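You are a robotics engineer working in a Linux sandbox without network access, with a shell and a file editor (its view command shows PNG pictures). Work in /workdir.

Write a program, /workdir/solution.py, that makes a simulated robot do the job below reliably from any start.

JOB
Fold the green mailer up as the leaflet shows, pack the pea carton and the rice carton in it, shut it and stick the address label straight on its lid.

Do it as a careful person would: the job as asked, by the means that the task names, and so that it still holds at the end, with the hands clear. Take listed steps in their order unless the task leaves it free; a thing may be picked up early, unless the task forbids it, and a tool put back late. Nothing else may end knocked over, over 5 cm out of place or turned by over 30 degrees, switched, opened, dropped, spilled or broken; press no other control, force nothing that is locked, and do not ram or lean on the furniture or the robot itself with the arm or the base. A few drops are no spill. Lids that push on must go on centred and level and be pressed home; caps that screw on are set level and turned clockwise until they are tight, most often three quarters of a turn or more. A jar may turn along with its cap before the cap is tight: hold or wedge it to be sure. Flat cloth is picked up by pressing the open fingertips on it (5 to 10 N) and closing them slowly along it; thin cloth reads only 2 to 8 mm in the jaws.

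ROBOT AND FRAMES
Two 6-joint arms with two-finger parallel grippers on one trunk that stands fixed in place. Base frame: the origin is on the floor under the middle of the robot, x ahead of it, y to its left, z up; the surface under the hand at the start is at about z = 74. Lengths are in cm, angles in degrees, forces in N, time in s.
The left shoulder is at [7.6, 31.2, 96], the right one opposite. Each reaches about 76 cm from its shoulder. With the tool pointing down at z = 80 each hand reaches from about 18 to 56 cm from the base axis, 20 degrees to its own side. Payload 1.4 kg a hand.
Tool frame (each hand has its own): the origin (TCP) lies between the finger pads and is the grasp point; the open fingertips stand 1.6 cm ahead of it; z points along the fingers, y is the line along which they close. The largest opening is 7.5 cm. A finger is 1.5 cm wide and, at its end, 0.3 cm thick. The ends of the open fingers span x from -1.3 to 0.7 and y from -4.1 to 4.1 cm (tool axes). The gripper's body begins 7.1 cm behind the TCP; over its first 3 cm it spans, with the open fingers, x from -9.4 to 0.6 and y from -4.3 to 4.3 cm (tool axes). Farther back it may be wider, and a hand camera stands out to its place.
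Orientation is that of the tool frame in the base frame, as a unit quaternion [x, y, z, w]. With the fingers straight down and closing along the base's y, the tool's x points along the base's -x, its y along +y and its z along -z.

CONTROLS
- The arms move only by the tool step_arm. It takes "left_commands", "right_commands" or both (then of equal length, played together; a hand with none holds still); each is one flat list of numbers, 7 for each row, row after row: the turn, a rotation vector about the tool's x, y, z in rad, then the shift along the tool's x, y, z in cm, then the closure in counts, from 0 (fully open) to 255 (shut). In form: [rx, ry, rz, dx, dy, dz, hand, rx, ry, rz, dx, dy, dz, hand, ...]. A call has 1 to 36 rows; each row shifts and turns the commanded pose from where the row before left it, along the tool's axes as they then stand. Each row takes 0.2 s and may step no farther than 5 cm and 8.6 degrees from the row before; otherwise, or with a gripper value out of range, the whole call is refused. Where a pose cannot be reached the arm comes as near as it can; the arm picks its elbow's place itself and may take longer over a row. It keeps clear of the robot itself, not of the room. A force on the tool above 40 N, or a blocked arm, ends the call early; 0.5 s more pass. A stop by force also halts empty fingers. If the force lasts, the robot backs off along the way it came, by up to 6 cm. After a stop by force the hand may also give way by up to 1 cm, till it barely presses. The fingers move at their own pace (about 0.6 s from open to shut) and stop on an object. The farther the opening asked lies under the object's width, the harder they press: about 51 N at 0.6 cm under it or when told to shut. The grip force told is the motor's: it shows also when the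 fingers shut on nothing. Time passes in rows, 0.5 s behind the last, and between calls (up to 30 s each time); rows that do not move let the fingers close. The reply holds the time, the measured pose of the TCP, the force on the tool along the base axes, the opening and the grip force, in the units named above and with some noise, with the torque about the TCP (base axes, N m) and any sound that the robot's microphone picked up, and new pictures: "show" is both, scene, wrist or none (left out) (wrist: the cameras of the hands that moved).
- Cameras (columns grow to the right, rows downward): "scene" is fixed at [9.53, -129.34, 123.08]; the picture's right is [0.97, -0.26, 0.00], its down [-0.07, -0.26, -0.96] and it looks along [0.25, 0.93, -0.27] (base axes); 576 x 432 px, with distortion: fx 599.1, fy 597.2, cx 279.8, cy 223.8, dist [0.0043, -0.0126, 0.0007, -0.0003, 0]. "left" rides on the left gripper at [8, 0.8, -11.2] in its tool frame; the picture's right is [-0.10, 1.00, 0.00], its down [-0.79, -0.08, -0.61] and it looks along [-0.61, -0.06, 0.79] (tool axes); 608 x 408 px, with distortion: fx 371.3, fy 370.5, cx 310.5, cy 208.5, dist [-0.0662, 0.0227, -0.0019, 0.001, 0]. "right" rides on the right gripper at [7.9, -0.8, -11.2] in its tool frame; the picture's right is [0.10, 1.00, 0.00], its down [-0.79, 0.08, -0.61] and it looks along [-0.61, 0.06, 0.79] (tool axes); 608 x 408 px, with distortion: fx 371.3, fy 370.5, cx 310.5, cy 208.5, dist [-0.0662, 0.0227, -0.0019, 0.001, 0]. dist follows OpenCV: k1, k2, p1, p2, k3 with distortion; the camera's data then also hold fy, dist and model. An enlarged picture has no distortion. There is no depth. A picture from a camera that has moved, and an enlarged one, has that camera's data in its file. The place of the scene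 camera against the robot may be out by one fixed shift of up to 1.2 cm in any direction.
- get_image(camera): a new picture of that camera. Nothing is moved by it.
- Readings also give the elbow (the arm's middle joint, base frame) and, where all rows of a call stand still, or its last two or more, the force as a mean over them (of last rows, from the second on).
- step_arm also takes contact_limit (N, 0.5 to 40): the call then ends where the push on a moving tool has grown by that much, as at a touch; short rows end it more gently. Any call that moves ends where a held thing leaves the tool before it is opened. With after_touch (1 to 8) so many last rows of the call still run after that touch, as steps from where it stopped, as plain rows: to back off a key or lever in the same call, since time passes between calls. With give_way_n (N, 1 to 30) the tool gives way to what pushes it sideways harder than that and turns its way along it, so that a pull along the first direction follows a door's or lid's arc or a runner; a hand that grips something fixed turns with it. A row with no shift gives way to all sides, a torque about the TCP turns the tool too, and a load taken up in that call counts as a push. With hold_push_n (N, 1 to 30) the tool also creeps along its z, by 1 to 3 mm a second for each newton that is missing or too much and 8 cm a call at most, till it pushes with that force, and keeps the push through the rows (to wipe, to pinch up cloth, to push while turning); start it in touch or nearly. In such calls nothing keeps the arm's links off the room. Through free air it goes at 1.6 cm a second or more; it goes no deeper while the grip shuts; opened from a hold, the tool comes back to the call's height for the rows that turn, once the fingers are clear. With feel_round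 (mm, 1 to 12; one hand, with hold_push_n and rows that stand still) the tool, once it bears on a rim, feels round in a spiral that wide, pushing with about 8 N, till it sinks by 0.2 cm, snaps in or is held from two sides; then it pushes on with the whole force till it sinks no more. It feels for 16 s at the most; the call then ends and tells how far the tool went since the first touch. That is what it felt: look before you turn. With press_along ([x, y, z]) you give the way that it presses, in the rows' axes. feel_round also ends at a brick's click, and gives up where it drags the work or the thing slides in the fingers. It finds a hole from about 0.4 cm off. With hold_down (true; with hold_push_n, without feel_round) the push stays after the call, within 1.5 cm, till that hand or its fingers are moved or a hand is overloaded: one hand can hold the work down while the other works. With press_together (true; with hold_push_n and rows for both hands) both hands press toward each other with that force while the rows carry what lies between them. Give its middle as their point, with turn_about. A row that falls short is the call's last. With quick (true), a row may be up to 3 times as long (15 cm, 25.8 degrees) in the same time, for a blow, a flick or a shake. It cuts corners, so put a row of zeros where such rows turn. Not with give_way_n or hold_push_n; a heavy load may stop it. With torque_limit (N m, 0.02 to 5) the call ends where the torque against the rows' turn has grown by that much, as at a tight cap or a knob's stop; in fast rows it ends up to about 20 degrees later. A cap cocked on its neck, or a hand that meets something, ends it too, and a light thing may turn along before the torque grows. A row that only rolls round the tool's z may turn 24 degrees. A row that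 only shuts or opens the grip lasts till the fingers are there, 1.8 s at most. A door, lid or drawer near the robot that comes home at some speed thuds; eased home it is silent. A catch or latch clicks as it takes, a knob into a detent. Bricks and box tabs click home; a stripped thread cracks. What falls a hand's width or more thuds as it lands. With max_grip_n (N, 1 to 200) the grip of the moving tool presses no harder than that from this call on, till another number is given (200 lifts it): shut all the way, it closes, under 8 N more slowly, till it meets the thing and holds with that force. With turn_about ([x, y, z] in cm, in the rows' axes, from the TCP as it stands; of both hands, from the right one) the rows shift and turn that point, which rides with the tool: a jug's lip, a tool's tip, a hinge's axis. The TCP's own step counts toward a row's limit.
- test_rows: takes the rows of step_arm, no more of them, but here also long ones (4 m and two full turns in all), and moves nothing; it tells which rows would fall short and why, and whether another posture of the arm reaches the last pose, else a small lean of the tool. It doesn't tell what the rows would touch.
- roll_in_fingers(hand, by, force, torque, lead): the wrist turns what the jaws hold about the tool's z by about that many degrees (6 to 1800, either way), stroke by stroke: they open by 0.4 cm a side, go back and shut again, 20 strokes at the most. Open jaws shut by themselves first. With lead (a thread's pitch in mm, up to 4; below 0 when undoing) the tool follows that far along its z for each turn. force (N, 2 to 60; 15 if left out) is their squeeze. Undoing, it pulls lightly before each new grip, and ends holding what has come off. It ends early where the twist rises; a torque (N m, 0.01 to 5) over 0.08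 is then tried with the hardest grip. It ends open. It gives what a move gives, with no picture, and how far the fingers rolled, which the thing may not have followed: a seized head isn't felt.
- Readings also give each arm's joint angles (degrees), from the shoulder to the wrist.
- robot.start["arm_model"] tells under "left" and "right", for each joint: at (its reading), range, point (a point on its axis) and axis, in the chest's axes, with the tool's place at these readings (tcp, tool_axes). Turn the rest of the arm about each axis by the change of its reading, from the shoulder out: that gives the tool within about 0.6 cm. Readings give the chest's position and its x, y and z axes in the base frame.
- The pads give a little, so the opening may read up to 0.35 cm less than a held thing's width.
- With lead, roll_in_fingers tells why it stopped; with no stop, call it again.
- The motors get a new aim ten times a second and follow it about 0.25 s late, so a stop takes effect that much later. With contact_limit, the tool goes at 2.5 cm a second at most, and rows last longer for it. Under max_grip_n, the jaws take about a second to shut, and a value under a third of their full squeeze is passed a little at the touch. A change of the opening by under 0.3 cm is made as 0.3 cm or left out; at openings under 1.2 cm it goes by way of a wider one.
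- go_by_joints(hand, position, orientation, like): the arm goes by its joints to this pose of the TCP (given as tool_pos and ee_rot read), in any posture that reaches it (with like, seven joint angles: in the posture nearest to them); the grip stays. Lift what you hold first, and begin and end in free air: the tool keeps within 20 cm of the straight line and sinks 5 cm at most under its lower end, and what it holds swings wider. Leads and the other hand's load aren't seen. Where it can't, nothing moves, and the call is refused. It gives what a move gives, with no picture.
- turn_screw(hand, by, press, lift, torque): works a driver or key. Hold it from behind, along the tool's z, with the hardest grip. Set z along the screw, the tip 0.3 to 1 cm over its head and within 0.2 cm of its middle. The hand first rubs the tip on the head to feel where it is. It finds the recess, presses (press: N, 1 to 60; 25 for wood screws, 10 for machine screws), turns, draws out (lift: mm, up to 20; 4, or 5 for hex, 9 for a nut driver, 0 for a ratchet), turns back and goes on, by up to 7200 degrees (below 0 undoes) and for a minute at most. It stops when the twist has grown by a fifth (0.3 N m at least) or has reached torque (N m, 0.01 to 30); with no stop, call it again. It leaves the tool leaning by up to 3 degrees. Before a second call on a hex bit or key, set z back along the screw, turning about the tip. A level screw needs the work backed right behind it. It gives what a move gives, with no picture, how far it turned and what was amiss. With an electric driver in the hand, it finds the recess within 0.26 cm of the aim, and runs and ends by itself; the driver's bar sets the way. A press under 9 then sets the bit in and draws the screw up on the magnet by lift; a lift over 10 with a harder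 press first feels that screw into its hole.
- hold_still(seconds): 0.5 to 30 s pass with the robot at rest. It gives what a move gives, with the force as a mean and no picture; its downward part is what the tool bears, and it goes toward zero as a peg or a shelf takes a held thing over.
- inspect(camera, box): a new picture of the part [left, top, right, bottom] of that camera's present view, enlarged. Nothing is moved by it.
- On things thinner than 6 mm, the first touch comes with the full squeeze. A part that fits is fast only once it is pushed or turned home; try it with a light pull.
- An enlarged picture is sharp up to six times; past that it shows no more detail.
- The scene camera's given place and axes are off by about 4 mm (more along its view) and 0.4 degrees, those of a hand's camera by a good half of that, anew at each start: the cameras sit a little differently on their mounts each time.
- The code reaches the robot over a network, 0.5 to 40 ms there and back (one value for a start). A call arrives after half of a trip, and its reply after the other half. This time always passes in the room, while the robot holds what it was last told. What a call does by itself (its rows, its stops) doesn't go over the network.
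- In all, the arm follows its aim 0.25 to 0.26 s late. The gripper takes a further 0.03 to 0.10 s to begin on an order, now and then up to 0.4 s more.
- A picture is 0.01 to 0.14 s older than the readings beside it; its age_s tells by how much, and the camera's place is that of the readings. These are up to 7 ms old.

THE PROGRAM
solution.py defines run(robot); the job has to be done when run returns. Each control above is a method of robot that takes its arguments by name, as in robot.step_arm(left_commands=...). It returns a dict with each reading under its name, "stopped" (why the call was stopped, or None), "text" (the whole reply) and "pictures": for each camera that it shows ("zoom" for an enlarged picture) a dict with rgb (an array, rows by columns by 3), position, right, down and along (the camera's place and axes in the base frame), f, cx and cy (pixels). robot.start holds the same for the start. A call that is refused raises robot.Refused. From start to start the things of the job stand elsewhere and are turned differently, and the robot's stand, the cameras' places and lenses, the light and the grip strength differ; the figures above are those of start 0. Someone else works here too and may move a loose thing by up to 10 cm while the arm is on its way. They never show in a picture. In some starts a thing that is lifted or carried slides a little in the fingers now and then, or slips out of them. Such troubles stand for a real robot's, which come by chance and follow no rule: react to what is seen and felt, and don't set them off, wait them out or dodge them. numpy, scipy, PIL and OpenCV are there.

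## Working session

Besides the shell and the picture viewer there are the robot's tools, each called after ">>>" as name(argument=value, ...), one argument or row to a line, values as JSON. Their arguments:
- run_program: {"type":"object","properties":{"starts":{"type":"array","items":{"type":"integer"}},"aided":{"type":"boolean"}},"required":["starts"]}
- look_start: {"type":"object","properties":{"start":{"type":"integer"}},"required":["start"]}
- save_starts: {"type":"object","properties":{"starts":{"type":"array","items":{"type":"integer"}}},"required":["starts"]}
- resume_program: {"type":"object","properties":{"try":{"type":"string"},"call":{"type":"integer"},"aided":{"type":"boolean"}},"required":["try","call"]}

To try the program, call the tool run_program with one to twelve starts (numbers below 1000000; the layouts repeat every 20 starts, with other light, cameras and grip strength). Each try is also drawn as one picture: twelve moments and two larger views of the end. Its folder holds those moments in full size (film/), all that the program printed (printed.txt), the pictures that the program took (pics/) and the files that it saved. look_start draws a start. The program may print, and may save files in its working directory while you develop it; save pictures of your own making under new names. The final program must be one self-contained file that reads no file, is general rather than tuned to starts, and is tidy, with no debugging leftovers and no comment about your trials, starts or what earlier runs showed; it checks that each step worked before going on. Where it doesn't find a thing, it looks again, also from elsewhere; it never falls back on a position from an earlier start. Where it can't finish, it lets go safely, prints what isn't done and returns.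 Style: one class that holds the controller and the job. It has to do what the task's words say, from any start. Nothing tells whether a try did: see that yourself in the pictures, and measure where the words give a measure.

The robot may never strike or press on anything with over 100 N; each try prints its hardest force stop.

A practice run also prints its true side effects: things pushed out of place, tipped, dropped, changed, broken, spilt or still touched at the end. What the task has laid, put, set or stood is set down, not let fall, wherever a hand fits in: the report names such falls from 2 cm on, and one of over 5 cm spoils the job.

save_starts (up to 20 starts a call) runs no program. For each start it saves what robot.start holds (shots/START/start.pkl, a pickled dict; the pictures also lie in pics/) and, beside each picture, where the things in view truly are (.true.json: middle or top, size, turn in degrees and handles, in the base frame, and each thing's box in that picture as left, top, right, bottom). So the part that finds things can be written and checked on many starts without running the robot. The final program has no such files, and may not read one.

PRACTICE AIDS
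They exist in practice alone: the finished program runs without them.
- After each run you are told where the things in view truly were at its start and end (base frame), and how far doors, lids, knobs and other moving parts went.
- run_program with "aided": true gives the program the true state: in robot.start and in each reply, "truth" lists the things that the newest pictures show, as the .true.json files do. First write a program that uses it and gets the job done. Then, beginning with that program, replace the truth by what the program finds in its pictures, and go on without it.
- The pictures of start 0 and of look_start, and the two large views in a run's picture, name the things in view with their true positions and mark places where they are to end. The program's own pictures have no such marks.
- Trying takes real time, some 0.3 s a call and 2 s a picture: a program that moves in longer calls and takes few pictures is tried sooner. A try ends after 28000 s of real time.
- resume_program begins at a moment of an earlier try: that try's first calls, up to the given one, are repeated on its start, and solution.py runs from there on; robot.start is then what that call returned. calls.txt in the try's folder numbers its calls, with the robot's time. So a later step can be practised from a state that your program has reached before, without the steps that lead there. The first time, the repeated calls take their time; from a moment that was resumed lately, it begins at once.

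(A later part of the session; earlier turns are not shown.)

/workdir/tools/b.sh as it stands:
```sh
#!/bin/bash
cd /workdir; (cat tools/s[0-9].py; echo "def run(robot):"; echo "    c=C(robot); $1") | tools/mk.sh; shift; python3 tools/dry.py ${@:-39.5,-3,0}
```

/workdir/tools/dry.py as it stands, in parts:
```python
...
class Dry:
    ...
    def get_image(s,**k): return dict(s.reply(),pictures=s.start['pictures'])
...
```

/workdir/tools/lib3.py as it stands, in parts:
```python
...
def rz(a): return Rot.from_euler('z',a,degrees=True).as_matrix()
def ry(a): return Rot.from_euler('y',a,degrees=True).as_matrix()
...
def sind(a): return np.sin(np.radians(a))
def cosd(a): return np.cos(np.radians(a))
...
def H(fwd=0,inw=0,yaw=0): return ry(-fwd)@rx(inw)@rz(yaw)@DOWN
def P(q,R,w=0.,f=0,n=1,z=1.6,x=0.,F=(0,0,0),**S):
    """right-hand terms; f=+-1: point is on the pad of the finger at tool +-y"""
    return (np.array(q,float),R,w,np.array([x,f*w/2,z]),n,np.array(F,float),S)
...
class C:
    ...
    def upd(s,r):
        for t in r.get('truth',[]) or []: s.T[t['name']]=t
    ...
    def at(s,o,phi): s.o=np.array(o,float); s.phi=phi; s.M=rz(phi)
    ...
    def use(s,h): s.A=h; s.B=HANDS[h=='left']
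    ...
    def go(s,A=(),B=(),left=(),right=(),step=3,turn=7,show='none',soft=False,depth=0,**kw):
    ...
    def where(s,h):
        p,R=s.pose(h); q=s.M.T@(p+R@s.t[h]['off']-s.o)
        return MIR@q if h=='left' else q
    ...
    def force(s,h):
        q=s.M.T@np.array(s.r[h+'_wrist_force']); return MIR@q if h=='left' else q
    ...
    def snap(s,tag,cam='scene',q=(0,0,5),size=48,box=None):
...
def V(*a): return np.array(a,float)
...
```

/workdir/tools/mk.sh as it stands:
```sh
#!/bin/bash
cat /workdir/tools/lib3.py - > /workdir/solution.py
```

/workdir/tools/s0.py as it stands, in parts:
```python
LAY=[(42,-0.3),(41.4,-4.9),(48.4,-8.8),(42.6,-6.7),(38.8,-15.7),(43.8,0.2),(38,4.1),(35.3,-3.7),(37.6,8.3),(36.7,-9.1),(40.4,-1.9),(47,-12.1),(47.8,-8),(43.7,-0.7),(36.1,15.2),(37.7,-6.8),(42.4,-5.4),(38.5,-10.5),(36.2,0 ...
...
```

>>> run_program(
  starts=[0,3,16,15,17],
  aided=true,
)

```text
start 0: the program ran to its end; ended at 31 s after 26 calls; force stops 0; side effects: parcel label is still touched; picture: runs/063_start0/film.png
truly, at the start (base frame, cm): green mailer middle [42.0, -0.3, 74.1], turned -75.0 degrees; pea carton middle [38.1, 30.7, 76.3], turned -78.0 degrees; green mailer inside top [42.4, -0.2, 74.3], turned -75.0 degrees; rice carton middle [49.0, 32.3, 76.3], turned -85.0 degrees; address label middle [36.8, -44.4, 82.4], turned -67.0 degrees; green mailer right front ear middle [36.9, -14.8, 74.1], turned to -0.0 degrees (shut 90.0, open 0.0); green mailer front wall middle [33.5, -2.6, 74.1], turned to 0.0 degrees (shut 90.0, open 0.0); green mailer right outer wall middle [45.4, -12.8, 74.1], turned to 0.0 degrees (shut 90.0, open 0.0); green mailer right wall top middle [46.2, -15.7, 74.1], turned to 0.0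 degrees (shut 90.0, open 0.0); green mailer right inner wall middle [46.9, -18.5, 74.1], turned to 0.0 degrees (shut 90.0, open 0.0); green mailer left front ear middle [30.3, 9.7, 74.1], turned to -0.0 degrees (shut 90.0, open 0.0); green mailer right back ear middle [53.7, -10.3, 74.1], turned to 0.0 degrees (shut 90.0, open 0.0); green mailer back wall middle [50.5, 2.0, 74.1], turned to -0.0 degrees (shut 90.0, open 0.0); green mailer left outer wall middle [38.6, 12.3, 74.1], turned to 0.0 degrees (shut 90.0, open 0.0); parcel goods board middle [43.6, 31.5, 75.9], turned -81.0 degrees; green mailer left wall top middle [37.8, 15.2, 74.1], turned to 0.0 degrees (shut 90.0, open 0.0)
truly, at the end (base frame, cm): green mailer middle [42.0, -0.3, 74.1], turned -75.0 degrees; pea carton middle [38.1, 30.7, 76.3], turned -78.0 degrees; green mailer inside top [42.4, -0.2, 74.3], turned -75.0 degrees; rice carton middle [49.0, 32.3, 76.3], turned -85.0 degrees; address label middle [34.7, -44.3, 86.4], turned -61.0 degrees; label feeder middle [40.2, -42.9, 78.6], turned -67.0 degrees; parcel label board middle [44.7, -41.0, 75.9], turned -67.0 degrees; parcel goods board middle [43.6, 31.5, 75.9], turned -81.0 degrees; green mailer right inner wall middle [46.9, -18.5, 74.1], turned to 0.0 degrees (shut 90.0, open 0.0); green mailer right front ear middle [36.9, -14.8, 74.1], turned to -0.0 degrees (shut 90.0, open 0.0); green mailer right outer wall middle [45.4, -12.8, 74.1], turned to 0.0 degrees (shut 90.0, open 0.0); green mailer left inner wall middle [37.0, 18.0, 74.1], turned to 0.0 degrees (shut 90.0, open 0.0); green mailer left wall top middle [37.8, 15.2, 74.1], turned to 0.0 degrees (shut 90.0, open 0.0); green mailer left outer wall middle [38.6, 12.3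, 74.1], turned to 0.0 degrees (shut 90.0, open 0.0); green mailer left front ear middle [30.3, 9.7, 74.1], turned to -0.0 degrees (shut 90.0, open 0.0); orange t-shirt middle [77.6, -48.3, 77.2], its own corners (two of the hem, then the upper outer ends) [[76.9, -40.4, 74.1], [77.8, -47.6, 74.1], [67.6, -53.2, 74.1], [85.1, -42.8, 74.1]], the middle of its top edge [75.1, -56.7, 74.5], 20% lying open
truly, parts that move: green mailer right front ear turns from 90 (shut) to 0 (open) degrees: -0 at the start, -0 to -0 on the way, -0 at the end; green mailer front wall turns from 90 (shut) to 0 (open) degrees: 0 at the start, 0 to 0 on the way, 0 at the end; green mailer right outer wall turns from 90 (shut) to 0 (open) degrees: 0 at the start, 0 to 0 on the way, 0 at the end; green mailer right wall top turns from 90 (shut) to 0 (open) degrees: 0 at the start, 0 to 0 on the way, 0 at the end; green mailer right inner wall turns from 90 (shut) to 0 (open) degrees: 0 at the start, 0 to 0 on the way, 0 at the end; green mailer left front ear turns from 90 (shut) to 0 (open) degrees: -0 at the start, -0 to -0 on the way, -0 at the end; green mailer right back ear turns from 90 (shut) to 0 (open) degrees: 0 at the start, 0 to 0 on the way, 0 at the end; green mailer back wall turns from 90 (shut) to 0 (open) degrees: -0 at the start, -0 to -0 on the way, -0 at the end
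[6] press  | 42.0 -0.3 15.0 
     [ 0.8 -0.1  0.6] [-1.  1. 15.] 0.0 | [0. 0. 0.] 0.0 0 [82.3, 82.5]
[9] pinch45  | 42.0 -0.3 15.0 
     [-2.3 -0.1  2.3] [-2. -2.  5.] 0.02 | [0.1 0.2 1. ] 0.0 0 [82.3, 84.4]
[11] pull  | 42.0 -0.3 15.0 
     [-2.2 -0.2  2.7] [  3.   0. -11.] 0.03 | [0.1 0.2 1.1] 0.0 0 [82.3, 84.6]
[14] roll5  | 42.0 -0.3 15.0 
     [-1.2  0.   3.4] [-2.  4.  1.] 0.02 | [0.2 0.5 1.5] 0.0 0 [82.3, 85.5]
[16] pull  | 42.0 -0.3 15.0 
     [-1.1 -0.1  3.8] [ 0.  2. -8.] 0.02 | [0.2 0.5 1.5] 0.0 0 [82.3, 85.5]
[19] in  | 42.0 -0.3 15.0 
     [-1.1  0.6  2.8] [-0.  1.  5.] 0.27 | [0.2 0.5 1.5] 0.0 0 [82.3, 85.5]
[21] shut  | 42.0 -0.3 15.0 
     [-1.1  0.7  2.5] [ 0. -2. -1.] 0.03 | [-0.1  1.7  2.3] 0.0 20 [82.4, 86.9]
[23] pull  | 42.0 -0.3 15.0 
     [-1.   0.6  4.6] [-1.  2. -2.] 0.03 | [-0.4  1.5  3.3] 0.0 34 [82.4, 89.0]
[25] end  | 42.0 -0.3 15.0 
     [-1.   0.6  6.5] [ 1. -0. -2.] 0.03 | [-0.4  1.5  5. ] 0.0 36 [83.8, 90.9]

start 3: the program ran to its end; ended at 25 s after 21 calls; force stops 0; side effects: parcel label is still touched; picture: runs/063_start3/film.png
truly, at the start (base frame, cm): green mailer middle [42.6, -6.7, 74.1], turned -88.0 degrees; pea carton middle [46.2, 39.7, 76.3], turned -172.0 degrees; green mailer inside top [43.0, -6.6, 74.3], turned -88.0 degrees; rice carton middle [47.1, 28.8, 76.3], turned -179.0 degrees; address label middle [44.4, -45.5, 82.4], turned -83.0 degrees; green mailer right front ear middle [34.4, -19.7, 74.1], turned to -0.0 degrees (shut 90.0, open 0.0); green mailer right outer wall middle [43.1, -19.7, 74.1], turned to 0.0 degrees (shut 90.0, open 0.0); green mailer right wall top middle [43.2, -22.6, 74.1], turned to 0.0 degrees (shut 90.0, open 0.0); green mailer right inner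 wall middle [43.3, -25.6, 74.1], turned to 0.0 degrees (shut 90.0, open 0.0); green mailer front wall middle [33.8, -7.0, 74.1], turned to 0.0 degrees (shut 90.0, open 0.0); green mailer left front ear middle [33.4, 5.7, 74.1], turned to -0.0 degrees (shut 90.0, open 0.0); green mailer right back ear middle [51.7, -19.0, 74.1], turned to 0.0 degrees (shut 90.0, open 0.0); green mailer left inner wall middle [41.8, 12.2, 74.1], turned to 0.0 degrees (shut 90.0, open 0.0); green mailer left wall top middle [41.9, 9.3, 74.1], turned to 0.0 degrees (shut 90.0, open 0.0); green mailer left outer wall middle [42.1, 6.3, 74.1], turned to 0.0 degrees (shut 90.0, open 0.0); green mailer back wall middle [51.4, -6.3, 74.1], turned to -0.0 degrees (shut 90.0, open 0.0)
truly, at the end (base frame, cm): green mailer middle [42.6, -6.7, 74.1], turned -88.0 degrees; pea carton middle [46.2, 39.7, 76.3], turned -172.0 degrees; green mailer inside top [43.0, -6.6, 74.3], turned -88.0 degrees; rice carton middle [47.1, 28.8, 76.3], turned -179.0 degrees; address label middle [45.9, -45.3, 83.1], turned -83.0 degrees; label feeder middle [49.5, -44.8, 78.6], turned -83.0 degrees; parcel label board middle [54.4, -44.2, 75.9], turned -83.0 degrees; green mailer right inner wall middle [43.3, -25.6, 74.1], turned to 0.0 degrees (shut 90.0, open 0.0); green mailer right wall top middle [43.2, -22.6, 74.1], turned to 0.0 degrees (shut 90.0, open 0.0); green mailer left front ear middle [33.4, 5.7, 74.1], turned to -0.0 degrees (shut 90.0, open 0.0); green mailer left inner wall middle [41.8, 12.2, 74.1], turned to 0.0 degrees (shut 90.0, open 0.0); green mailer right outer wall middle [43.1, -19.7, 74.1], turned to 0.0 degrees (shut 90.0, open 0.0); green mailer left wall top middle [41.9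, 9.3, 74.1], turned to 0.0 degrees (shut 90.0, open 0.0); green mailer left outer wall middle [42.1, 6.3, 74.1], turned to 0.0 degrees (shut 90.0, open 0.0); green mailer right front ear middle [34.4, -19.7, 74.1], turned to -0.0 degrees (shut 90.0, open 0.0); green mailer right back ear middle [51.7, -19.0, 74.1], turned to 0.0 degrees (shut 90.0, open 0.0)
truly, parts that move: green mailer right front ear turns from 90 (shut) to 0 (open) degrees: -0 at the start, -0 to -0 on the way, -0 at the end; green mailer right outer wall turns from 90 (shut) to 0 (open) degrees: 0 at the start, 0 to 0 on the way, 0 at the end; green mailer right wall top turns from 90 (shut) to 0 (open) degrees: 0 at the start, 0 to 0 on the way, 0 at the end; green mailer right inner wall turns from 90 (shut) to 0 (open) degrees: 0 at the start, 0 to 0 on the way, 0 at the end; green mailer front wall turns from 90 (shut) to 0 (open) degrees: 0 at the start, 0 to 0 on the way, 0 at the end; green mailer left front ear turns from 90 (shut) to 0 (open) degrees: -0 at the start, -0 to -0 on the way, -0 at the end; green mailer right back ear turns from 90 (shut) to 0 (open) degrees: 0 at the start, 0 to 0 on the way, 0 at the end; green mailer left inner wall turns from 90 (shut) to 0 (open) degrees: 0 at the start, 0 to 0 on the way, 0 at the end
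[6] pinch60  | 42.6 -6.7 2.0 
     [-2.8 -0.2  0.9] [-2. -1.  2.] 0.02 | [0.1 0.1 0.7] 0.0 0 [82.3, 84.0]
[8] in  | 42.6 -6.7 2.0 
     [-1.7 -0.5  0.3] [-9.  2.  6.] 0.28 | [0.1 0.1 0.7] 0.0 0 [82.3, 83.9]
[10] shut  | 42.6 -6.7 2.0 
     [-1.7 -0.6  0.4] [ 1. -3. -2.] 0.02 | [0.1 0.1 0.7] 0.0 0 [82.3, 84.0]
[12] pull  | 42.6 -6.7 2.0 
     [-1.9 -0.7  0.6] [  8.  -5. -12.] 0.02 | [0.1 0.1 0.8] 0.0 0 [82.3, 84.1]
[15] in  | 42.6 -6.7 2.0 
     [-0.2 -0.6  0.5] [-9.  3.  6.] 0.76 | [1.4 0.  0.7] 0.0 0 [82.3, 83.8]
[17] shut  | 42.6 -6.7 2.0 
     [-0.2 -0.7  0.3] [ 3. -5. -3.] 0.02 | [1.5 0.  0.7] 0.0 0 [82.3, 84.0]
[19] pull  | 42.6 -6.7 2.0 
     [-0.4 -0.8  0.4] [ 4.  1. -7.] 0.02 | [1.5 0.1 0.8] 0.0 0 [82.3, 84.1]

start 16: the program ran to its end; ended at 25 s after 21 calls; force stops 0; side effects: parcel label feed is still touched; parcel label is still touched; picture: runs/063_start16/film.png
truly, at the start (base frame, cm): green mailer middle [42.4, -5.4, 74.1], turned -112.0 degrees; pea carton middle [46.8, 26.4, 76.3], turned -91.0 degrees; green mailer inside top [42.8, -5.5, 74.3], turned -112.0 degrees; rice carton middle [57.8, 25.7, 76.3], turned -98.0 degrees; address label middle [42.6, -47.6, 82.4], turned -83.0 degrees; green mailer right front ear middle [29.6, -13.8, 74.1], turned to -0.0 degrees (shut 90.0, open 0.0); green mailer right outer wall middle [37.5, -17.4, 74.1], turned to 0.0 degrees (shut 90.0, open 0.0); green mailer front wall middle [34.3, -2.0, 74.1], turned to 0.0 degrees (shut 90.0, open 0.0); green mailer right wall top middle [36.4, -20.2, 74.1], turned to 0.0 degrees (shut 90.0, open 0.0); green mailer right inner wall middle [35.3, -22.9, 74.1], turned to 0.0 degrees (shut 90.0, open 0.0); green mailer right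 back ear middle [45.7, -20.4, 74.1], turned to 0.0 degrees (shut 90.0, open 0.0); green mailer back wall middle [50.6, -8.7, 74.1], turned to -0.0 degrees (shut 90.0, open 0.0); green mailer left front ear middle [39.2, 9.7, 74.1], turned to -0.0 degrees (shut 90.0, open 0.0); green mailer left outer wall middle [47.4, 6.7, 74.1], turned to 0.0 degrees (shut 90.0, open 0.0); green mailer right lid wing middle [54.6, -22.4, 74.1], turned to 0.0 degrees (shut 90.0, open 0.0); green mailer left wall top middle [48.5, 9.4, 74.1], turned to 0.0 degrees (shut 90.0, open 0.0)
truly, at the end (base frame, cm): green mailer middle [42.4, -5.4, 74.1], turned -112.0 degrees; pea carton middle [46.8, 26.4, 76.3], turned -91.0 degrees; rice carton middle [57.8, 25.7, 76.3], turned -98.0 degrees; address label middle [43.0, -47.4, 83.5], turned -85.0 degrees; label feeder middle [46.7, -47.1, 78.6], turned -85.0 degrees; parcel label board middle [51.4, -46.6, 75.9], turned -83.0 degrees; green mailer right inner wall middle [35.3, -22.9, 74.1], turned to 0.0 degrees (shut 90.0, open 0.0); green mailer right lid wing middle [54.6, -22.4, 74.1], turned to 0.0 degrees (shut 90.0, open 0.0); parcel goods board middle [52.3, 26.1, 75.9], turned -94.0 degrees; green mailer right front ear middle [29.6, -13.8, 74.1], turned to -0.0 degrees (shut 90.0, open 0.0); orange t-shirt middle [82.6, -53.3, 77.2], its own corners (two of the hem, then the upper outer ends) [[81.9, -45.4, 74.1], [82.8, -52.6, 74.1], [72.6, -58.2, 74.1], [90.1, -47.8, 74.1]], the middle of its top edge [80.1, -61.7, 74.5], 20% lying open; green mailer left front ear middle [39.2, 9.7, 74.1], turned to -0.0 degrees (shut 90.0, open 0.0); green mailer lid middle [58.6, -12.0, 74.1], turned to -0.0 degrees (shut 90.0,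 open 0.0); green mailer back wall middle [50.6, -8.7, 74.1], turned to -0.0 degrees (shut 90.0, open 0.0); green mailer tuck flap middle [66.3, -15.1, 74.1], turned to -0.0 degrees (shut 90.0, open 0.0)
truly, parts that move: green mailer right front ear turns from 90 (shut) to 0 (open) degrees: -0 at the start, -0 to -0 on the way, -0 at the end; green mailer right outer wall turns from 90 (shut) to 0 (open) degrees: 0 at the start, 0 to 0 on the way, 0 at the end; green mailer front wall turns from 90 (shut) to 0 (open) degrees: 0 at the start, 0 to 0 on the way, 0 at the end; green mailer right wall top turns from 90 (shut) to 0 (open) degrees: 0 at the start, 0 to 0 on the way, 0 at the end; green mailer right inner wall turns from 90 (shut) to 0 (open) degrees: 0 at the start, 0 to 0 on the way, 0 at the end; green mailer right back ear turns from 90 (shut) to 0 (open) degrees: 0 at the start, 0 to 0 on the way, 0 at the end; green mailer back wall turns from 90 (shut) to 0 (open) degrees: -0 at the start, -0 to -0 on the way, -0 at the end; green mailer left front ear turns from 90 (shut) to 0 (open) degrees: -0 at the start, -0 to -0 on the way, -0 at the end
[6] pinch45  | 42.4 -5.4 -22.0 
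     [-2.8 -0.2  0.9] [-3.  1.  4.] 0.04 | [0.1 0.1 1.1] -1.0 0 [82.3, 84.7]
[8] in  | 42.4 -5.4 -22.0 
     [-1.8 -0.4  0. ] [-7.  1.  6.] 0.3 | [0.1 0.1 1.2] -1.0 0 [82.3, 84.9]
[10] shut  | 42.4 -5.4 -22.0 
     [-2.  -0.6  0.1] [-2.  2. -0.] 0.16 | [0.1 0.1 1.2] -1.0 0 [82.3, 84.8]
[12] pull  | 42.4 -5.4 -22.0 
     [-2.1 -0.6  0.4] [  5.  -2. -10.] 0.14 | [0.1 0.1 1.2] -1.0 0 [82.3, 84.8]
[15] in  | 42.4 -5.4 -22.0 
     [-1.4 -0.6  0.1] [-14.   2.   8.] 0.74 | [0.3 0.1 1.3] -1.0 0 [82.3, 85.2]
[17] shut  | 42.4 -5.4 -22.0 
     [-1.7 -0.7  0. ] [-2. -2. -0.] 0.03 | [0.4 0.1 1.1] -1.0 0 [82.3, 84.7]
[19] pull  | 42.4 -5.4 -22.0 
     [-1.9 -0.7  0.2] [ 1. -0. -8.] 0.03 | [0.4 0.1 1.1] -1.0 0 [82.3, 84.7]

start 15: the program ran to its end; ended at 24 s after 21 calls; force stops 0; side effects: parcel label feed is still touched; parcel label is still touched; picture: runs/063_start15/film.png
truly, at the start (base frame, cm): green mailer middle [37.7, -6.8, 74.1], turned -95.0 degrees; pea carton middle [41.6, 26.0, 76.3], turned -85.0 degrees; green mailer inside top [38.1, -6.9, 74.3], turned -95.0 degrees; rice carton middle [52.6, 26.4, 76.3], turned -92.0 degrees; address label middle [39.0, -48.1, 82.4], turned -83.0 degrees; green mailer left front ear middle [30.3, 6.6, 74.1], turned to -0.0 degrees (shut 90.0, open 0.0); green mailer front wall middle [29.0, -6.0, 74.1], turned to 0.0 degrees (shut 90.0, open 0.0); green mailer right front ear middle [27.8, -18.7, 74.1], turned to -0.0 degrees (shut 90.0, open 0.0); green mailer left inner wall middle [39.5, 12.0, 74.1], turned to 0.0 degrees (shut 90.0, open 0.0); green mailer left wall top middle [39.2, 9.1, 74.1], turned to 0.0 degrees (shut 90.0, open 0.0); green mailer right outer wall middle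 [36.5, -19.8, 74.1], turned to 0.0 degrees (shut 90.0, open 0.0); green mailer left outer wall middle [38.9, 6.1, 74.1], turned to 0.0 degrees (shut 90.0, open 0.0); green mailer right wall top middle [36.2, -22.7, 74.1], turned to 0.0 degrees (shut 90.0, open 0.0); green mailer right inner wall middle [35.9, -25.7, 74.1], turned to 0.0 degrees (shut 90.0, open 0.0); green mailer right back ear middle [45.1, -20.3, 74.1], turned to 0.0 degrees (shut 90.0, open 0.0); green mailer back wall middle [46.5, -7.7, 74.1], turned to -0.0 degrees (shut 90.0, open 0.0)
truly, at the end (base frame, cm): green mailer middle [37.7, -6.8, 74.1], turned -95.0 degrees; pea carton middle [41.6, 26.0, 76.3], turned -85.0 degrees; green mailer inside top [38.1, -6.9, 74.3], turned -95.0 degrees; rice carton middle [52.6, 26.4, 76.3], turned -92.0 degrees; address label middle [39.1, -48.0, 83.5], turned -83.0 degrees; label feeder middle [42.8, -47.6, 78.6], turned -83.0 degrees; parcel label board middle [47.6, -47.0, 75.9], turned -83.0 degrees; green mailer left front ear middle [30.3, 6.6, 74.1], turned to -0.0 degrees (shut 90.0, open 0.0); green mailer left inner wall middle [39.5, 12.0, 74.1], turned to 0.0 degrees (shut 90.0, open 0.0); green mailer left wall top middle [39.2, 9.1, 74.1], turned to 0.0 degrees (shut 90.0, open 0.0); green mailer left outer wall middle [38.9, 6.1, 74.1], turned to 0.0 degrees (shut 90.0, open 0.0); green mailer right inner wall middle [35.9, -25.7, 74.1], turned to 0.0 degrees (shut 90.0, open 0.0); green mailer right wall top middle [36.2, -22.7, 74.1], turned to 0.0 degrees (shut 90.0, open 0.0); green mailer left back ear middle [47.6, 5.0, 74.1], turned to 0.0 degrees (shut 90.0, open 0.0); green mailer front wall middle [29.0, -6.0, 74.1], turned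 to 0.0 degrees (shut 90.0, open 0.0); green mailer right outer wall middle [36.5, -19.8, 74.1], turned to 0.0 degrees (shut 90.0, open 0.0)
truly, parts that move: green mailer left front ear turns from 90 (shut) to 0 (open) degrees: -0 at the start, -0 to -0 on the way, -0 at the end; green mailer front wall turns from 90 (shut) to 0 (open) degrees: 0 at the start, 0 to 0 on the way, 0 at the end; green mailer right front ear turns from 90 (shut) to 0 (open) degrees: -0 at the start, -0 to -0 on the way, -0 at the end; green mailer left inner wall turns from 90 (shut) to 0 (open) degrees: 0 at the start, 0 to 0 on the way, 0 at the end; green mailer left wall top turns from 90 (shut) to 0 (open) degrees: 0 at the start, 0 to 0 on the way, 0 at the end; green mailer right outer wall turns from 90 (shut) to 0 (open) degrees: 0 at the start, 0 to 0 on the way, 0 at the end; green mailer left outer wall turns from 90 (shut) to 0 (open) degrees: 0 at the start, 0 to 0 on the way, 0 at the end; green mailer right wall top turns from 90 (shut) to 0 (open) degrees: 0 at the start, 0 to 0 on the way, 0 at the end
[6] pinch30  | 37.7 -6.8 -5.0 
     [-2.2  0.   1.2] [ 2. -3. -0.] 0.03 | [0.  0.2 1.3] 0.0 0 [82.3, 85.2]
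[8] in  | 37.7 -6.8 -5.0 
     [-1.6  0.1  0.5] [-6.  3.  9.] 0.24 | [0.  0.1 1.4] 0.0 0 [82.3, 85.3]
[10] shut  | 37.7 -6.8 -5.0 
     [-1.7  0.1  0.6] [ 1. -3.  0.] 0.03 | [0.  0.1 1.3] 0.0 0 [82.3, 85.1]
[12] pull  | 37.7 -6.8 -5.0 
     [-1.8  0.1  0.7] [  3.  -1. -11.] 0.03 | [0.  0.1 1.3] 0.0 0 [82.3, 85.2]
[15] in  | 37.7 -6.8 -5.0 
     [-1.2  0.2  0.6] [-11.  -0.  11.] 0.78 | [0.  0.1 1.5] 0.0 0 [82.3, 85.4]
[17] shut  | 37.7 -6.8 -5.0 
     [-1.6  0.2  0.6] [ 1. -3. -2.] 0.03 | [0.1 0.2 1.3] 0.0 0 [82.3, 85.2]
[19] pull  | 37.7 -6.8 -5.0 
     [-1.7  0.1  0.7] [  4.  -2. -11.] 0.03 | [0.1 0.2 1.3] 0.0 0 [82.3, 85.2]

start 17: the program ran to its end; ended at 27 s after 23 calls; force stops 0; side effects: parcel label feed is still touched; parcel label is still touched; picture: runs/063_start17/film.png
truly, at the start (base frame, cm): green mailer middle [38.5, -10.5, 74.1], turned -77.0 degrees; pea carton middle [37.9, 25.3, 76.3], turned -81.0 degrees; green mailer inside top [38.9, -10.4, 74.3], turned -77.0 degrees; rice carton middle [48.9, 26.4, 76.3], turned -88.0 degrees; address label middle [38.2, -43.4, 82.4], turned -81.0 degrees; green mailer left inner wall middle [34.2, 8.0, 74.1], turned to 0.0 degrees (shut 90.0, open 0.0); green mailer left wall top middle [34.9, 5.1, 74.1], turned to 0.0 degrees (shut 90.0, open 0.0); green mailer left outer wall middle [35.6, 2.2, 74.1], turned to 0.0 degrees (shut 90.0, open 0.0); green mailer left front ear middle [27.2, 0.0, 74.1], turned to -0.0 degrees (shut 90.0, open 0.0); green mailer left back ear middle [44.1, 3.9, 74.1], turned to 0.0 degrees (shut 90.0, open 0.0); green mailer front wall middle [29.9, -12.4, 74.1], turned to 0.0 degrees (shut 90.0, open 0.0); green mailer right front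 ear middle [32.9, -24.8, 74.1], turned to -0.0 degrees (shut 90.0, open 0.0); parcel goods board middle [43.4, 25.8, 75.9], turned -84.0 degrees; green mailer left lid wing middle [53.2, 4.3, 74.1], turned to 0.0 degrees (shut 90.0, open 0.0); green mailer right outer wall middle [41.4, -23.1, 74.1], turned to 0.0 degrees (shut 90.0, open 0.0); green mailer back wall middle [47.1, -8.5, 74.1], turned to -0.0 degrees (shut 90.0, open 0.0)
truly, at the end (base frame, cm): green mailer middle [38.5, -10.5, 74.1], turned -77.0 degrees; pea carton middle [37.9, 25.3, 76.3], turned -81.0 degrees; green mailer inside top [38.9, -10.4, 74.3], turned -77.0 degrees; rice carton middle [48.9, 26.4, 76.3], turned -88.0 degrees; address label middle [38.3, -43.3, 83.5], turned -81.0 degrees; label feeder middle [42.0, -42.8, 78.6], turned -81.0 degrees; parcel label board middle [46.8, -42.0, 75.9], turned -81.0 degrees; green mailer right inner wall middle [42.7, -28.9, 74.1], turned to 0.0 degrees (shut 90.0, open 0.0); green mailer right wall top middle [42.1, -26.0, 74.1], turned to 0.0 degrees (shut 90.0, open 0.0); green mailer right front ear middle [32.9, -24.8, 74.1], turned to -0.0 degrees (shut 90.0, open 0.0); green mailer left inner wall middle [34.2, 8.0, 74.1], turned to 0.0 degrees (shut 90.0, open 0.0); green mailer left wall top middle [34.9, 5.1, 74.1], turned to 0.0 degrees (shut 90.0, open 0.0); green mailer right outer wall middle [41.4, -23.1, 74.1], turned to 0.0 degrees (shut 90.0, open 0.0); green mailer left outer wall middle [35.6, 2.2, 74.1], turned to 0.0 degrees (shut 90.0, open 0.0); green mailer left front ear middle [27.2, 0.0, 74.1], turned to -0.0 degrees (shut 90.0, open 0.0); green mailer left back ear middle [44.1, 3.9, 74.1], turned to 0.0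 degrees (shut 90.0, open 0.0)
truly, parts that move: green mailer left inner wall turns from 90 (shut) to 0 (open) degrees: 0 at the start, 0 to 0 on the way, 0 at the end; green mailer left wall top turns from 90 (shut) to 0 (open) degrees: 0 at the start, 0 to 0 on the way, 0 at the end; green mailer left outer wall turns from 90 (shut) to 0 (open) degrees: 0 at the start, 0 to 0 on the way, 0 at the end; green mailer left front ear turns from 90 (shut) to 0 (open) degrees: -0 at the start, -0 to -0 on the way, -0 at the end; green mailer left back ear turns from 90 (shut) to 0 (open) degrees: 0 at the start, 0 to 0 on the way, 0 at the end; green mailer front wall turns from 90 (shut) to 0 (open) degrees: 0 at the start, 0 to 0 on the way, 0 at the end; green mailer right front ear turns from 90 (shut) to 0 (open) degrees: -0 at the start, -0 to -0 on the way, -0 at the end; green mailer left lid wing turns from 90 (shut) to 0 (open) degrees: 0 at the start, 0 to 0 on the way, 0 at the end
[6] pinch45  | 38.5 -10.5 13.0 
     [-3.3 -0.1  0.6] [-3. -1.  3.] 0.03 | [0.6 0.  1.2] 0.0 0 [82.4, 84.7]
[8] roll15  | 38.5 -10.5 13.0 
     [-2.5 -0.1  0.7] [-4.  7. -0.] 0.03 | [1.2 0.  1.5] 0.0 0 [82.4, 85.5]
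[10] in  | 38.5 -10.5 13.0 
     [-2.2 -0.7 -0.2] [-4.  0. 10.] 0.26 | [0.1 0.2 1.5] 0.0 0 [82.3, 85.5]
[12] shut  | 38.5 -10.5 13.0 
     [-2.4 -0.7  0. ] [-2.  3. -1.] 0.03 | [0.1 0.2 1.5] 0.0 0 [82.3, 85.5]
[14] pull  | 38.5 -10.5 13.0 
     [-2.4 -0.7  0.2] [  1.   3. -13.] 0.03 | [0.1 0.2 1.5] 1.0 0 [82.3, 85.5]
[17] in  | 38.5 -10.5 13.0 
     [-1.9 -0.5 -0.2] [-6. -1. 13.] 0.7 | [0.1 0.2 1.5] 0.0 0 [82.3, 85.4]
[19] shut  | 38.5 -10.5 13.0 
     [-2.3 -0.4  0.1] [-0. -3. -2.] 0.0 | [0.1 0.2 1.5] 0.0 0 [82.3, 85.5]
[21] pull  | 38.5 -10.5 13.0 
     [-2.3 -0.5  0.2] [  3.  -3. -12.] 0.0 | [0.1 0.2 1.5] 0.0 0 [82.3, 85.5]
```

View /workdir/runs/063_start0/sheet0.png

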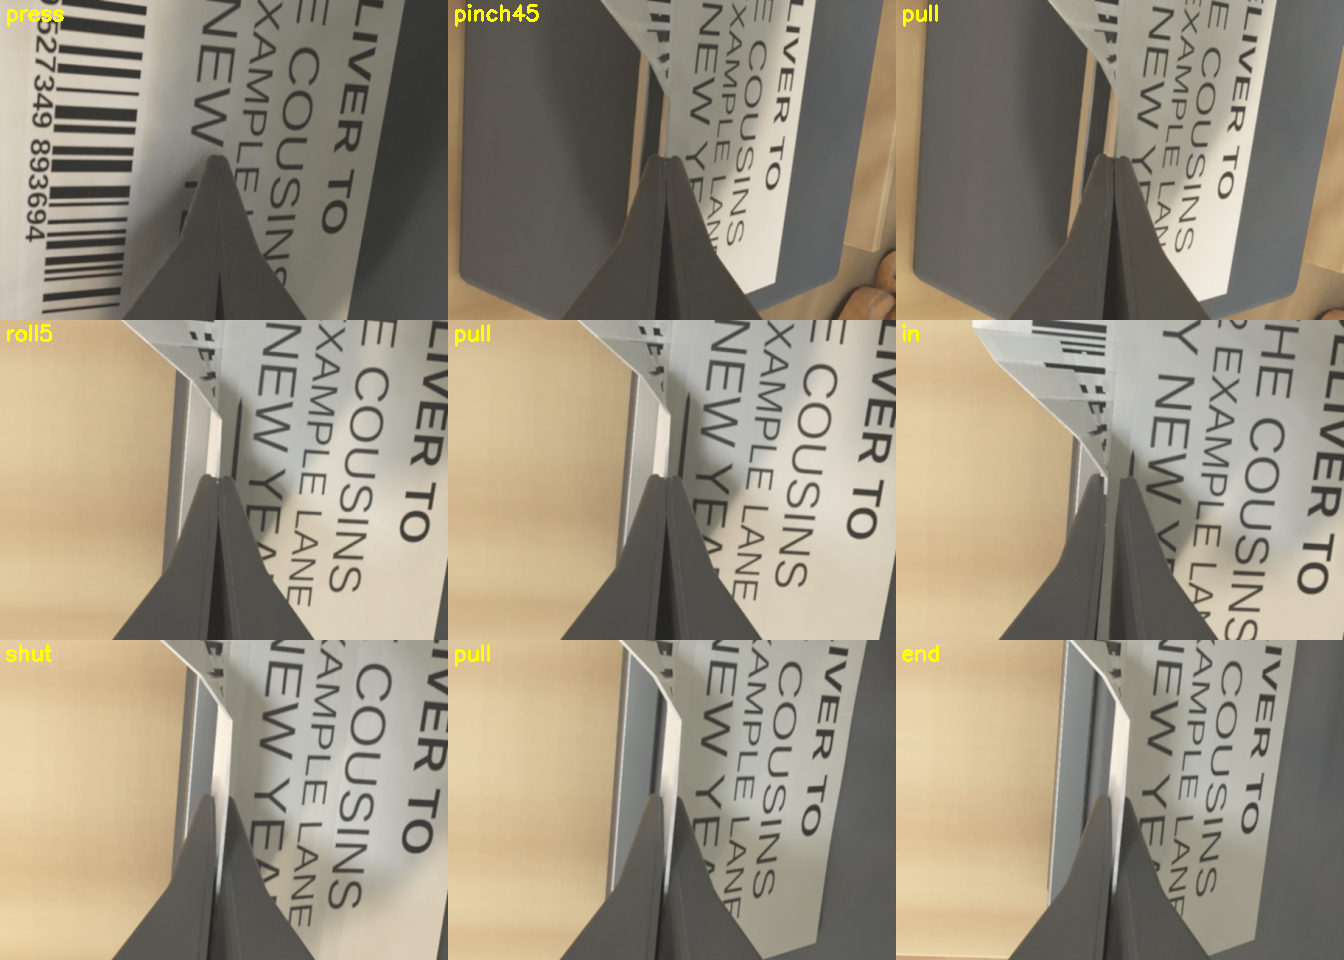

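```bash
cd /workdir
cat > tools/s9.py <<'EOF'
def labx(c):
    k=np.argmin(np.linalg.norm(np.array(LAY)-c.o[:2],axis=1)); c.use('right'); t=c.T['address label']; c.at(t['centre'],t['yaw']+90); o0=V(*t['centre']); dry=type(c.robot).__name__=='Dry'
    RR=lambda f:H(f,24,-90); HG=V(-1.55,0,0); E=lambda f:V(-sind(f),0,cosd(f)); S={}
    def log(tag):
        if dry: return {'tilt':0}
        r=c.robot.get_image(camera='right'); c.upd(r); l=c.T['address label']; print(tag,c.where(c.A),np.round(c.force(c.A)).astype(int),c.r['right_width'],c.M.T@(l['centre']-o0),l.get('tilt')); return l
    def pinch(f):
        R=RR(f); e=E(f)
        c.go(A=[P((-7.5,0,1),R,3,-1),P((-7,0,-0.9),R,3,-1),P((-4.0,0,-1.2),R,3,-1,n=3),P(HG+1.4*e+(-0.4,0,0),R,2.5,-1,n=4),P(HG+1.0*e,R,0,n=4),P(HG+1.0*e,R,0,n=2)]); log(f'pinch{f}'); S.update(q=c.where(c.A),f=f)
    def test(tag,way):
        q=S['q']; R=RR(S['f']); c.go(A=way,soft=True); l=log(tag); c.go(A=[P(q,R,n=3),P(q+(0,0,1.8),R,n=4)],soft=True); dz=c.where(c.A)[2]-q[2]
        if dz>1.2 and not dry: log('FREE'); c.snap('free',cam='right'); raise StopIteration
        c.go(A=[P(q,R,n=3)])
    def roll(g):
        f=S['f']; h=S['q']-1.0*E(f); way=[P(h+E(a),RR(a),n=2) for a in np.linspace(f,g,5)]; S.update(q=h+E(g),f=g); test(f'roll{g}',way)
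    push=lambda tag,F:test(tag,[P(S['q'],RR(S['f']),n=4,F=F),P(S['q'],RR(S['f']),n=2,F=F)])
    turn=lambda tag,Q:test(tag,[P(S['q'],RR(S['f'])@Q,n=5)])
    cycle=lambda w:test(f'cycle{w}',[P(S['q'],RR(S['f']),w,n=5),P(S['q'],RR(S['f']),0,n=6)])
    c.go(A=[P((-8,0,9),RR(45),3,-1)]); pinch(45)
    try:
        if k==15: roll(20); roll(0); roll(-15); roll(10); push('down',(0,0,-14))
        cycle(0.35); cycle(1.0)
        if k==0: push('in',-9*E(S['f'])); push('down',(0,0,-14))
        push('left',(0,6,0)); push('right',(0,-6,0)); push('fwd',(6,0,0))
        for a in (10,-10): turn(f'twist{a}',rz(a))
        for a in (14,-14): turn(f'plane{a}',ry(a))
        if k==0: roll(20); roll(0); roll(-15); roll(5); push('down',(0,0,-14)); cycle(0.35); cycle(1.0)
    except StopIteration: pass
EOF
tools/b.sh "labx(c)" 42,-0.3,15 37.7,-6.8,-5 2>&1 | cut -c1-200 | head -30
```

```text
== 42,-0.3,15
   short right 0.1cm 5deg
   short right 0.1cm 4deg
t 98
== 37.7,-6.8,-5
   short right 0.1cm 5deg
   short right 0.1cm 4deg
t 77
```

>>> run_program(
  starts=[0,15],
  aided=true,
)

```text
start 0: the program ran to its end; ended at 114 s after 78 calls; force stops 0; side effects: parcel label is still touched; picture: runs/064_start0/film.png
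truly, at the start (base frame, cm): green mailer middle [42.0, -0.3, 74.1], turned -75.0 degrees; pea carton middle [38.1, 30.7, 76.3], turned -78.0 degrees; green mailer inside top [42.4, -0.2, 74.3], turned -75.0 degrees; rice carton middle [49.0, 32.3, 76.3], turned -85.0 degrees; address label middle [36.8, -44.4, 82.4], turned -67.0 degrees; green mailer right front ear middle [36.9, -14.8, 74.1], turned to -0.0 degrees (shut 90.0, open 0.0); green mailer front wall middle [33.5, -2.6, 74.1], turned to 0.0 degrees (shut 90.0, open 0.0); green mailer right outer wall middle [45.4, -12.8, 74.1], turned to 0.0 degrees (shut 90.0, open 0.0); green mailer right wall top middle [46.2, -15.7, 74.1], turned to 0.0 degrees (shut 90.0, open 0.0); green mailer right inner wall middle [46.9, -18.5, 74.1], turned to 0.0 degrees (shut 90.0, open 0.0); green mailer left front ear middle [30.3, 9.7, 74.1], turned to -0.0 degrees (shut 90.0, open 0.0); green mailer right back ear middle [53.7, -10.3, 74.1], turned to 0.0 degrees (shut 90.0, open 0.0); green mailer back wall middle [50.5, 2.0, 74.1], turned to -0.0 degrees (shut 90.0, open 0.0); green mailer left outer wall middle [38.6, 12.3, 74.1], turned to 0.0 degrees (shut 90.0, open 0.0); parcel goods board middle [43.6, 31.5, 75.9], turned -81.0 degrees; green mailer left wall top middle [37.8, 15.2, 74.1], turned to 0.0 degrees (shut 90.0, open 0.0)
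truly, at the end (base frame, cm): green mailer middle [42.0, -0.3, 74.1], turned -75.0 degrees; pea carton middle [38.1, 30.7, 76.3], turned -78.0 degrees; green mailer inside top [42.4, -0.2, 74.3], turned -75.0 degrees; rice carton middle [49.0, 32.3, 76.3], turned -85.0 degrees; address label middle [36.9, -43.7, 83.9], turned -66.0 degrees; label feeder middle [40.2, -42.9, 78.6], turned -67.0 degrees; parcel label board middle [44.7, -41.0, 75.9], turned -67.0 degrees; green mailer right inner wall middle [46.9, -18.5, 74.1], turned to 0.0 degrees (shut 90.0, open 0.0); green mailer right front ear middle [36.9, -14.8, 74.1], turned to -0.0 degrees (shut 90.0, open 0.0); parcel goods board middle [43.6, 31.5, 75.9], turned -81.0 degrees; green mailer right wall top middle [46.2, -15.7, 74.1], turned to 0.0 degrees (shut 90.0, open 0.0); green mailer right outer wall middle [45.4, -12.8, 74.1], turned to 0.0 degrees (shut 90.0, open 0.0); green mailer left inner wall middle [37.0, 18.0, 74.1], turned to 0.0 degrees (shut 90.0, open 0.0); green mailer left wall top middle [37.8, 15.2, 74.1], turned to 0.0 degrees (shut 90.0, open 0.0); orange t-shirt middle [77.6, -48.3, 77.2], its own corners (two of the hem, then the upper outer ends) [[76.9, -40.4, 74.1], [77.8, -47.6, 74.1], [67.6, -53.2, 74.1], [85.1, -42.8, 74.1]], the middle of its top edge [75.1, -56.7, 74.5], 20% lying open; green mailer left outer wall middle [38.6, 12.3, 74.1], turned to 0.0 degrees (shut 90.0, open 0.0)
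truly, parts that move: green mailer right front ear turns from 90 (shut) to 0 (open) degrees: -0 at the start, -0 to -0 on the way, -0 at the end; green mailer front wall turns from 90 (shut) to 0 (open) degrees: 0 at the start, 0 to 0 on the way, 0 at the end; green mailer right outer wall turns from 90 (shut) to 0 (open) degrees: 0 at the start, 0 to 0 on the way, 0 at the end; green mailer right wall top turns from 90 (shut) to 0 (open) degrees: 0 at the start, 0 to 0 on the way, 0 at the end; green mailer right inner wall turns from 90 (shut) to 0 (open) degrees: 0 at the start, 0 to 0 on the way, 0 at the end; green mailer left front ear turns from 90 (shut) to 0 (open) degrees: -0 at the start, -0 to -0 on the way, -0 at the end; green mailer right back ear turns from 90 (shut) to 0 (open) degrees: 0 at the start, 0 to 0 on the way, 0 at the end; green mailer back wall turns from 90 (shut) to 0 (open) degrees: -0 at the start, -0 to -0 on the way, -0 at the end
pinch45 [-2.  -0.2  2.2] [-2 -3  6] 0.02 [0.1 0.2 1. ] 0
cycle0.35 [-1.9 -0.3  2.3] [ 0 -4  0] 0.02 [0.1 0.2 1.1] 0
cycle1.0 [-2.  -0.3  2. ] [-1  2  3] 0.2 [0.1 0.2 0.9] 0
in [-2.  -0.1  2.3] [-6  0  7] 0.03 [0.2 0.3 1.1] 0
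down [-2.6  0.   1.8] [-1 -1 14] 0.09 [0.2 0.2 0.9] 0
left [-1.8  0.1  2.6] [-1 -4  1] 0.02 [0.2 0.3 1.1] 0
right [-2.2 -0.3  2.3] [ 0 10  0] 0.02 [0.2 0.3 1.1] 0
fwd [-1.8 -0.1  2.5] [-4 -1  2] 0.03 [0.3 0.3 1.1] 0
twist10 [-2.1 -0.1  2.5] [1 0 3] 0.07 [0.2 0.2 1.1] 0
twist-10 [-2.  -0.   2.4] [ 0 -6 -1] 0.12 [0.3 0.2 1.1] 0
plane14 [-2.1 -0.3  3. ] [-1  4  3] 0.03 [0.3 0.2 1. ] 0
plane-14 [-2.  -0.1  1.8] [ 2 -5 -3] 0.03 [0.2 0.3 1.1] 0
roll20 [-1.4  0.1  3. ] [-1  0  2] 0.02 [0.3 0.4 1.4] 0
roll0 [-0.9  0.   3.5] [-2  3  3] 0.02 [0.4 0.6 1.5] 0
   short right 0.1cm 5deg
roll-15 [-0.5 -0.1  3.5] [ 2 -2  4] 0.02 [0.4 0.7 1.5] 0
   short right 0.2cm 7deg
   short right 0.1cm 6deg
   short right 0.1cm 5deg
roll5 [-1.1 -0.   3.3] [ 3 -3  2] 0.02 [0.4 0.6 1.5] 0
down [-1.2 -0.3  2.8] [ 2  0 16] 0.02 [0.4 0.6 1.5] 0
cycle0.35 [-1.  -0.3  2.5] [1 1 2] 0.03 [0.4 0.6 1.5] 0
cycle1.0 [-1.  -0.2  2.4] [1 1 2] 0.03 [0.4 0.6 1.5] 0

start 15: the program ran to its end; ended at 70 s after 55 calls; force stops 0; side effects: parcel label is still touched; picture: runs/064_start15/film.png
truly, at the start (base frame, cm): green mailer middle [37.7, -6.8, 74.1], turned -95.0 degrees; pea carton middle [41.6, 26.0, 76.3], turned -85.0 degrees; green mailer inside top [38.1, -6.9, 74.3], turned -95.0 degrees; rice carton middle [52.6, 26.4, 76.3], turned -92.0 degrees; address label middle [39.0, -48.1, 82.4], turned -83.0 degrees; green mailer left front ear middle [30.3, 6.6, 74.1], turned to -0.0 degrees (shut 90.0, open 0.0); green mailer front wall middle [29.0, -6.0, 74.1], turned to 0.0 degrees (shut 90.0, open 0.0); green mailer right front ear middle [27.8, -18.7, 74.1], turned to -0.0 degrees (shut 90.0, open 0.0); green mailer left inner wall middle [39.5, 12.0, 74.1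], turned to 0.0 degrees (shut 90.0, open 0.0); green mailer left wall top middle [39.2, 9.1, 74.1], turned to 0.0 degrees (shut 90.0, open 0.0); green mailer right outer wall middle [36.5, -19.8, 74.1], turned to 0.0 degrees (shut 90.0, open 0.0); green mailer left outer wall middle [38.9, 6.1, 74.1], turned to 0.0 degrees (shut 90.0, open 0.0); green mailer right wall top middle [36.2, -22.7, 74.1], turned to 0.0 degrees (shut 90.0, open 0.0); green mailer right inner wall middle [35.9, -25.7, 74.1], turned to 0.0 degrees (shut 90.0, open 0.0); green mailer right back ear middle [45.1, -20.3, 74.1], turned to 0.0 degrees (shut 90.0, open 0.0); green mailer back wall middle [46.5, -7.7, 74.1], turned to -0.0 degrees (shut 90.0, open 0.0)
truly, at the end (base frame, cm): green mailer middle [37.7, -6.8, 74.1], turned -95.0 degrees; pea carton middle [41.6, 26.0, 76.3], turned -85.0 degrees; green mailer inside top [38.1, -6.9, 74.3], turned -95.0 degrees; rice carton middle [52.6, 26.4, 76.3], turned -92.0 degrees; address label middle [39.1, -48.0, 84.6], turned -83.0 degrees; label feeder middle [42.7, -47.6, 78.6], turned -83.0 degrees; parcel label board middle [47.5, -47.0, 75.9], turned -83.0 degrees; green mailer left front ear middle [30.3, 6.6, 74.1], turned to -0.0 degrees (shut 90.0, open 0.0); green mailer left inner wall middle [39.5, 12.0, 74.1], turned to 0.0 degrees (shut 90.0, open 0.0); green mailer left wall top middle [39.2, 9.1, 74.1], turned to 0.0 degrees (shut 90.0, open 0.0); green mailer left outer wall middle [38.9, 6.1, 74.1], turned to 0.0 degrees (shut 90.0, open 0.0); green mailer right inner wall middle [35.9, -25.7, 74.1], turned to 0.0 degrees (shut 90.0, open 0.0); green mailer left back ear middle [47.6, 5.0, 74.1], turned to 0.0 degrees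 (shut 90.0, open 0.0); green mailer front wall middle [29.0, -6.0, 74.1], turned to 0.0 degrees (shut 90.0, open 0.0); green mailer right wall top middle [36.2, -22.7, 74.1], turned to 0.0 degrees (shut 90.0, open 0.0); parcel goods board middle [47.1, 26.2, 75.9], turned -88.0 degrees
truly, parts that move: green mailer left front ear turns from 90 (shut) to 0 (open) degrees: -0 at the start, -0 to -0 on the way, -0 at the end; green mailer front wall turns from 90 (shut) to 0 (open) degrees: 0 at the start, 0 to 0 on the way, 0 at the end; green mailer right front ear turns from 90 (shut) to 0 (open) degrees: -0 at the start, -0 to -0 on the way, -0 at the end; green mailer left inner wall turns from 90 (shut) to 0 (open) degrees: 0 at the start, 0 to 0 on the way, 0 at the end; green mailer left wall top turns from 90 (shut) to 0 (open) degrees: 0 at the start, 0 to 0 on the way, 0 at the end; green mailer right outer wall turns from 90 (shut) to 0 (open) degrees: 0 at the start, 0 to 0 on the way, 0 at the end; green mailer left outer wall turns from 90 (shut) to 0 (open) degrees: 0 at the start, 0 to 0 on the way, 0 at the end; green mailer right wall top turns from 90 (shut) to 0 (open) degrees: 0 at the start, 0 to 0 on the way, 0 at the end
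pinch45 [-2.3 -0.2  1. ] [-1 -1  2] 0.03 [0.  0.1 1.1] 0
roll20 [-2.  -0.1  1.3] [-5  7  0] 0.03 [0.  0.2 1.4] 0
roll0 [-1.6 -0.2  1.6] [-4  5  1] 0.03 [0.  0.2 1.5] 0
   short right 0.1cm 6deg
roll-15 [-1.4 -0.2  1.6] [-3  2  0] 0.03 [0.  0.2 1.5] 0
   short right 0.2cm 8deg
   short right 0.2cm 7deg
   short right 0.1cm 6deg
roll10 [-1.8 -0.3  1.6] [ 4 -6  1] 0.03 [0.  0.2 1.5] 0
down [-1.8 -0.4  0.8] [ 1  1 13] 0.03 [0.  0.2 1.5] 0
cycle0.35 [-1.8 -0.4  1.2] [0 0 2] 0.03 [0.  0.2 1.5] 0
cycle1.0 [-1.8 -0.4  1.3] [0 0 0] 0.03 [0.  0.2 1.5] 0
left [-1.8  0.1  1.5] [ 0 -5  1] 0.03 [0.  0.2 1.5] 0
right [-1.9 -0.7  1.4] [-1  7  0] 0.03 [0.  0.2 1.5] 0
fwd [-1.5 -0.4  1.5] [-7  1  0] 0.03 [0.  0.2 1.5] 0
twist10 [-1.8 -0.5  1.6] [ 2 -3  1] 0.09 [0.  0.2 1.5] 0
twist-10 [-1.8 -0.2  1.7] [-3  2  0] 0.09 [0.  0.2 1.6] 0
FREE [-1.8 -0.4  2.9] [-2  3 -3] 0.03 [0.1 0.1 2.2] 18
[41] free  | 37.7 -6.8 -5.0
```

```bash
cd /workdir; python3 - <<'EOF'
s=open('tools/s9.py').read()
s=s.replace("def pinch(f):","def pinch(f,v=0):").replace("c.go(A=[P((-7.5,0,1),R,3,-1),P((-7,0,-0.9),R,3,-1),P((-4.0,0,-1.2),R,3,-1,n=3),","HG[1]=v; c.go(A=[P((-7.5,v,1),R,3,-1),P((-7,v,-0.9),R,3,-1),P((-4.0,v,-1.2),R,3,-1,n=3),")
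a=s.index("    c.go(A=[P((-8,0,9),RR(45),3,-1)]); pinch(45)")
s=s[:a]+'''    def deep():
        f=S['f']; q=S['q']; R=RR(f); c.go(A=[P(q,R,0.4,n=4),P(q-1.6*E(f),R,0.4,n=4,F=-3*E(f))]); q=c.where(c.A)+0.3*E(f); c.go(A=[P(q,R,0.4,n=2),P(q,R,0,n=6)]); S['q']=c.where(c.A); test('deep',[P(S['q'],R)])
    def off(): c.go(A=[P(S['q'],RR(S['f']),3,n=4),P(S['q']+4*E(S['f']),RR(S['f']),3,n=3)])
    def twists():
        for a in (-10,10,-18,18): turn(f'twist{a}',rz(a))
    c.go(A=[P((-8,0,9),RR(45),3,-1)])
    try:
        for v in {0:(-3.4,3.4,0),17:(-3.4,0,3.4),3:(0,3.4,-3.4)}[k]:
            pinch(45,v); test(f'v{v}',[P(S['q'],RR(45))]); deep(); twists(); roll(10); deep(); twists(); off()
    except StopIteration: pass
'''
open('tools/s9.py','w').write(s)
EOF
tools/b.sh "labx(c)" 42,-0.3,15 2>&1 | cut -c1-200 | head -30
```

```text
== 42,-0.3,15
t 204
```

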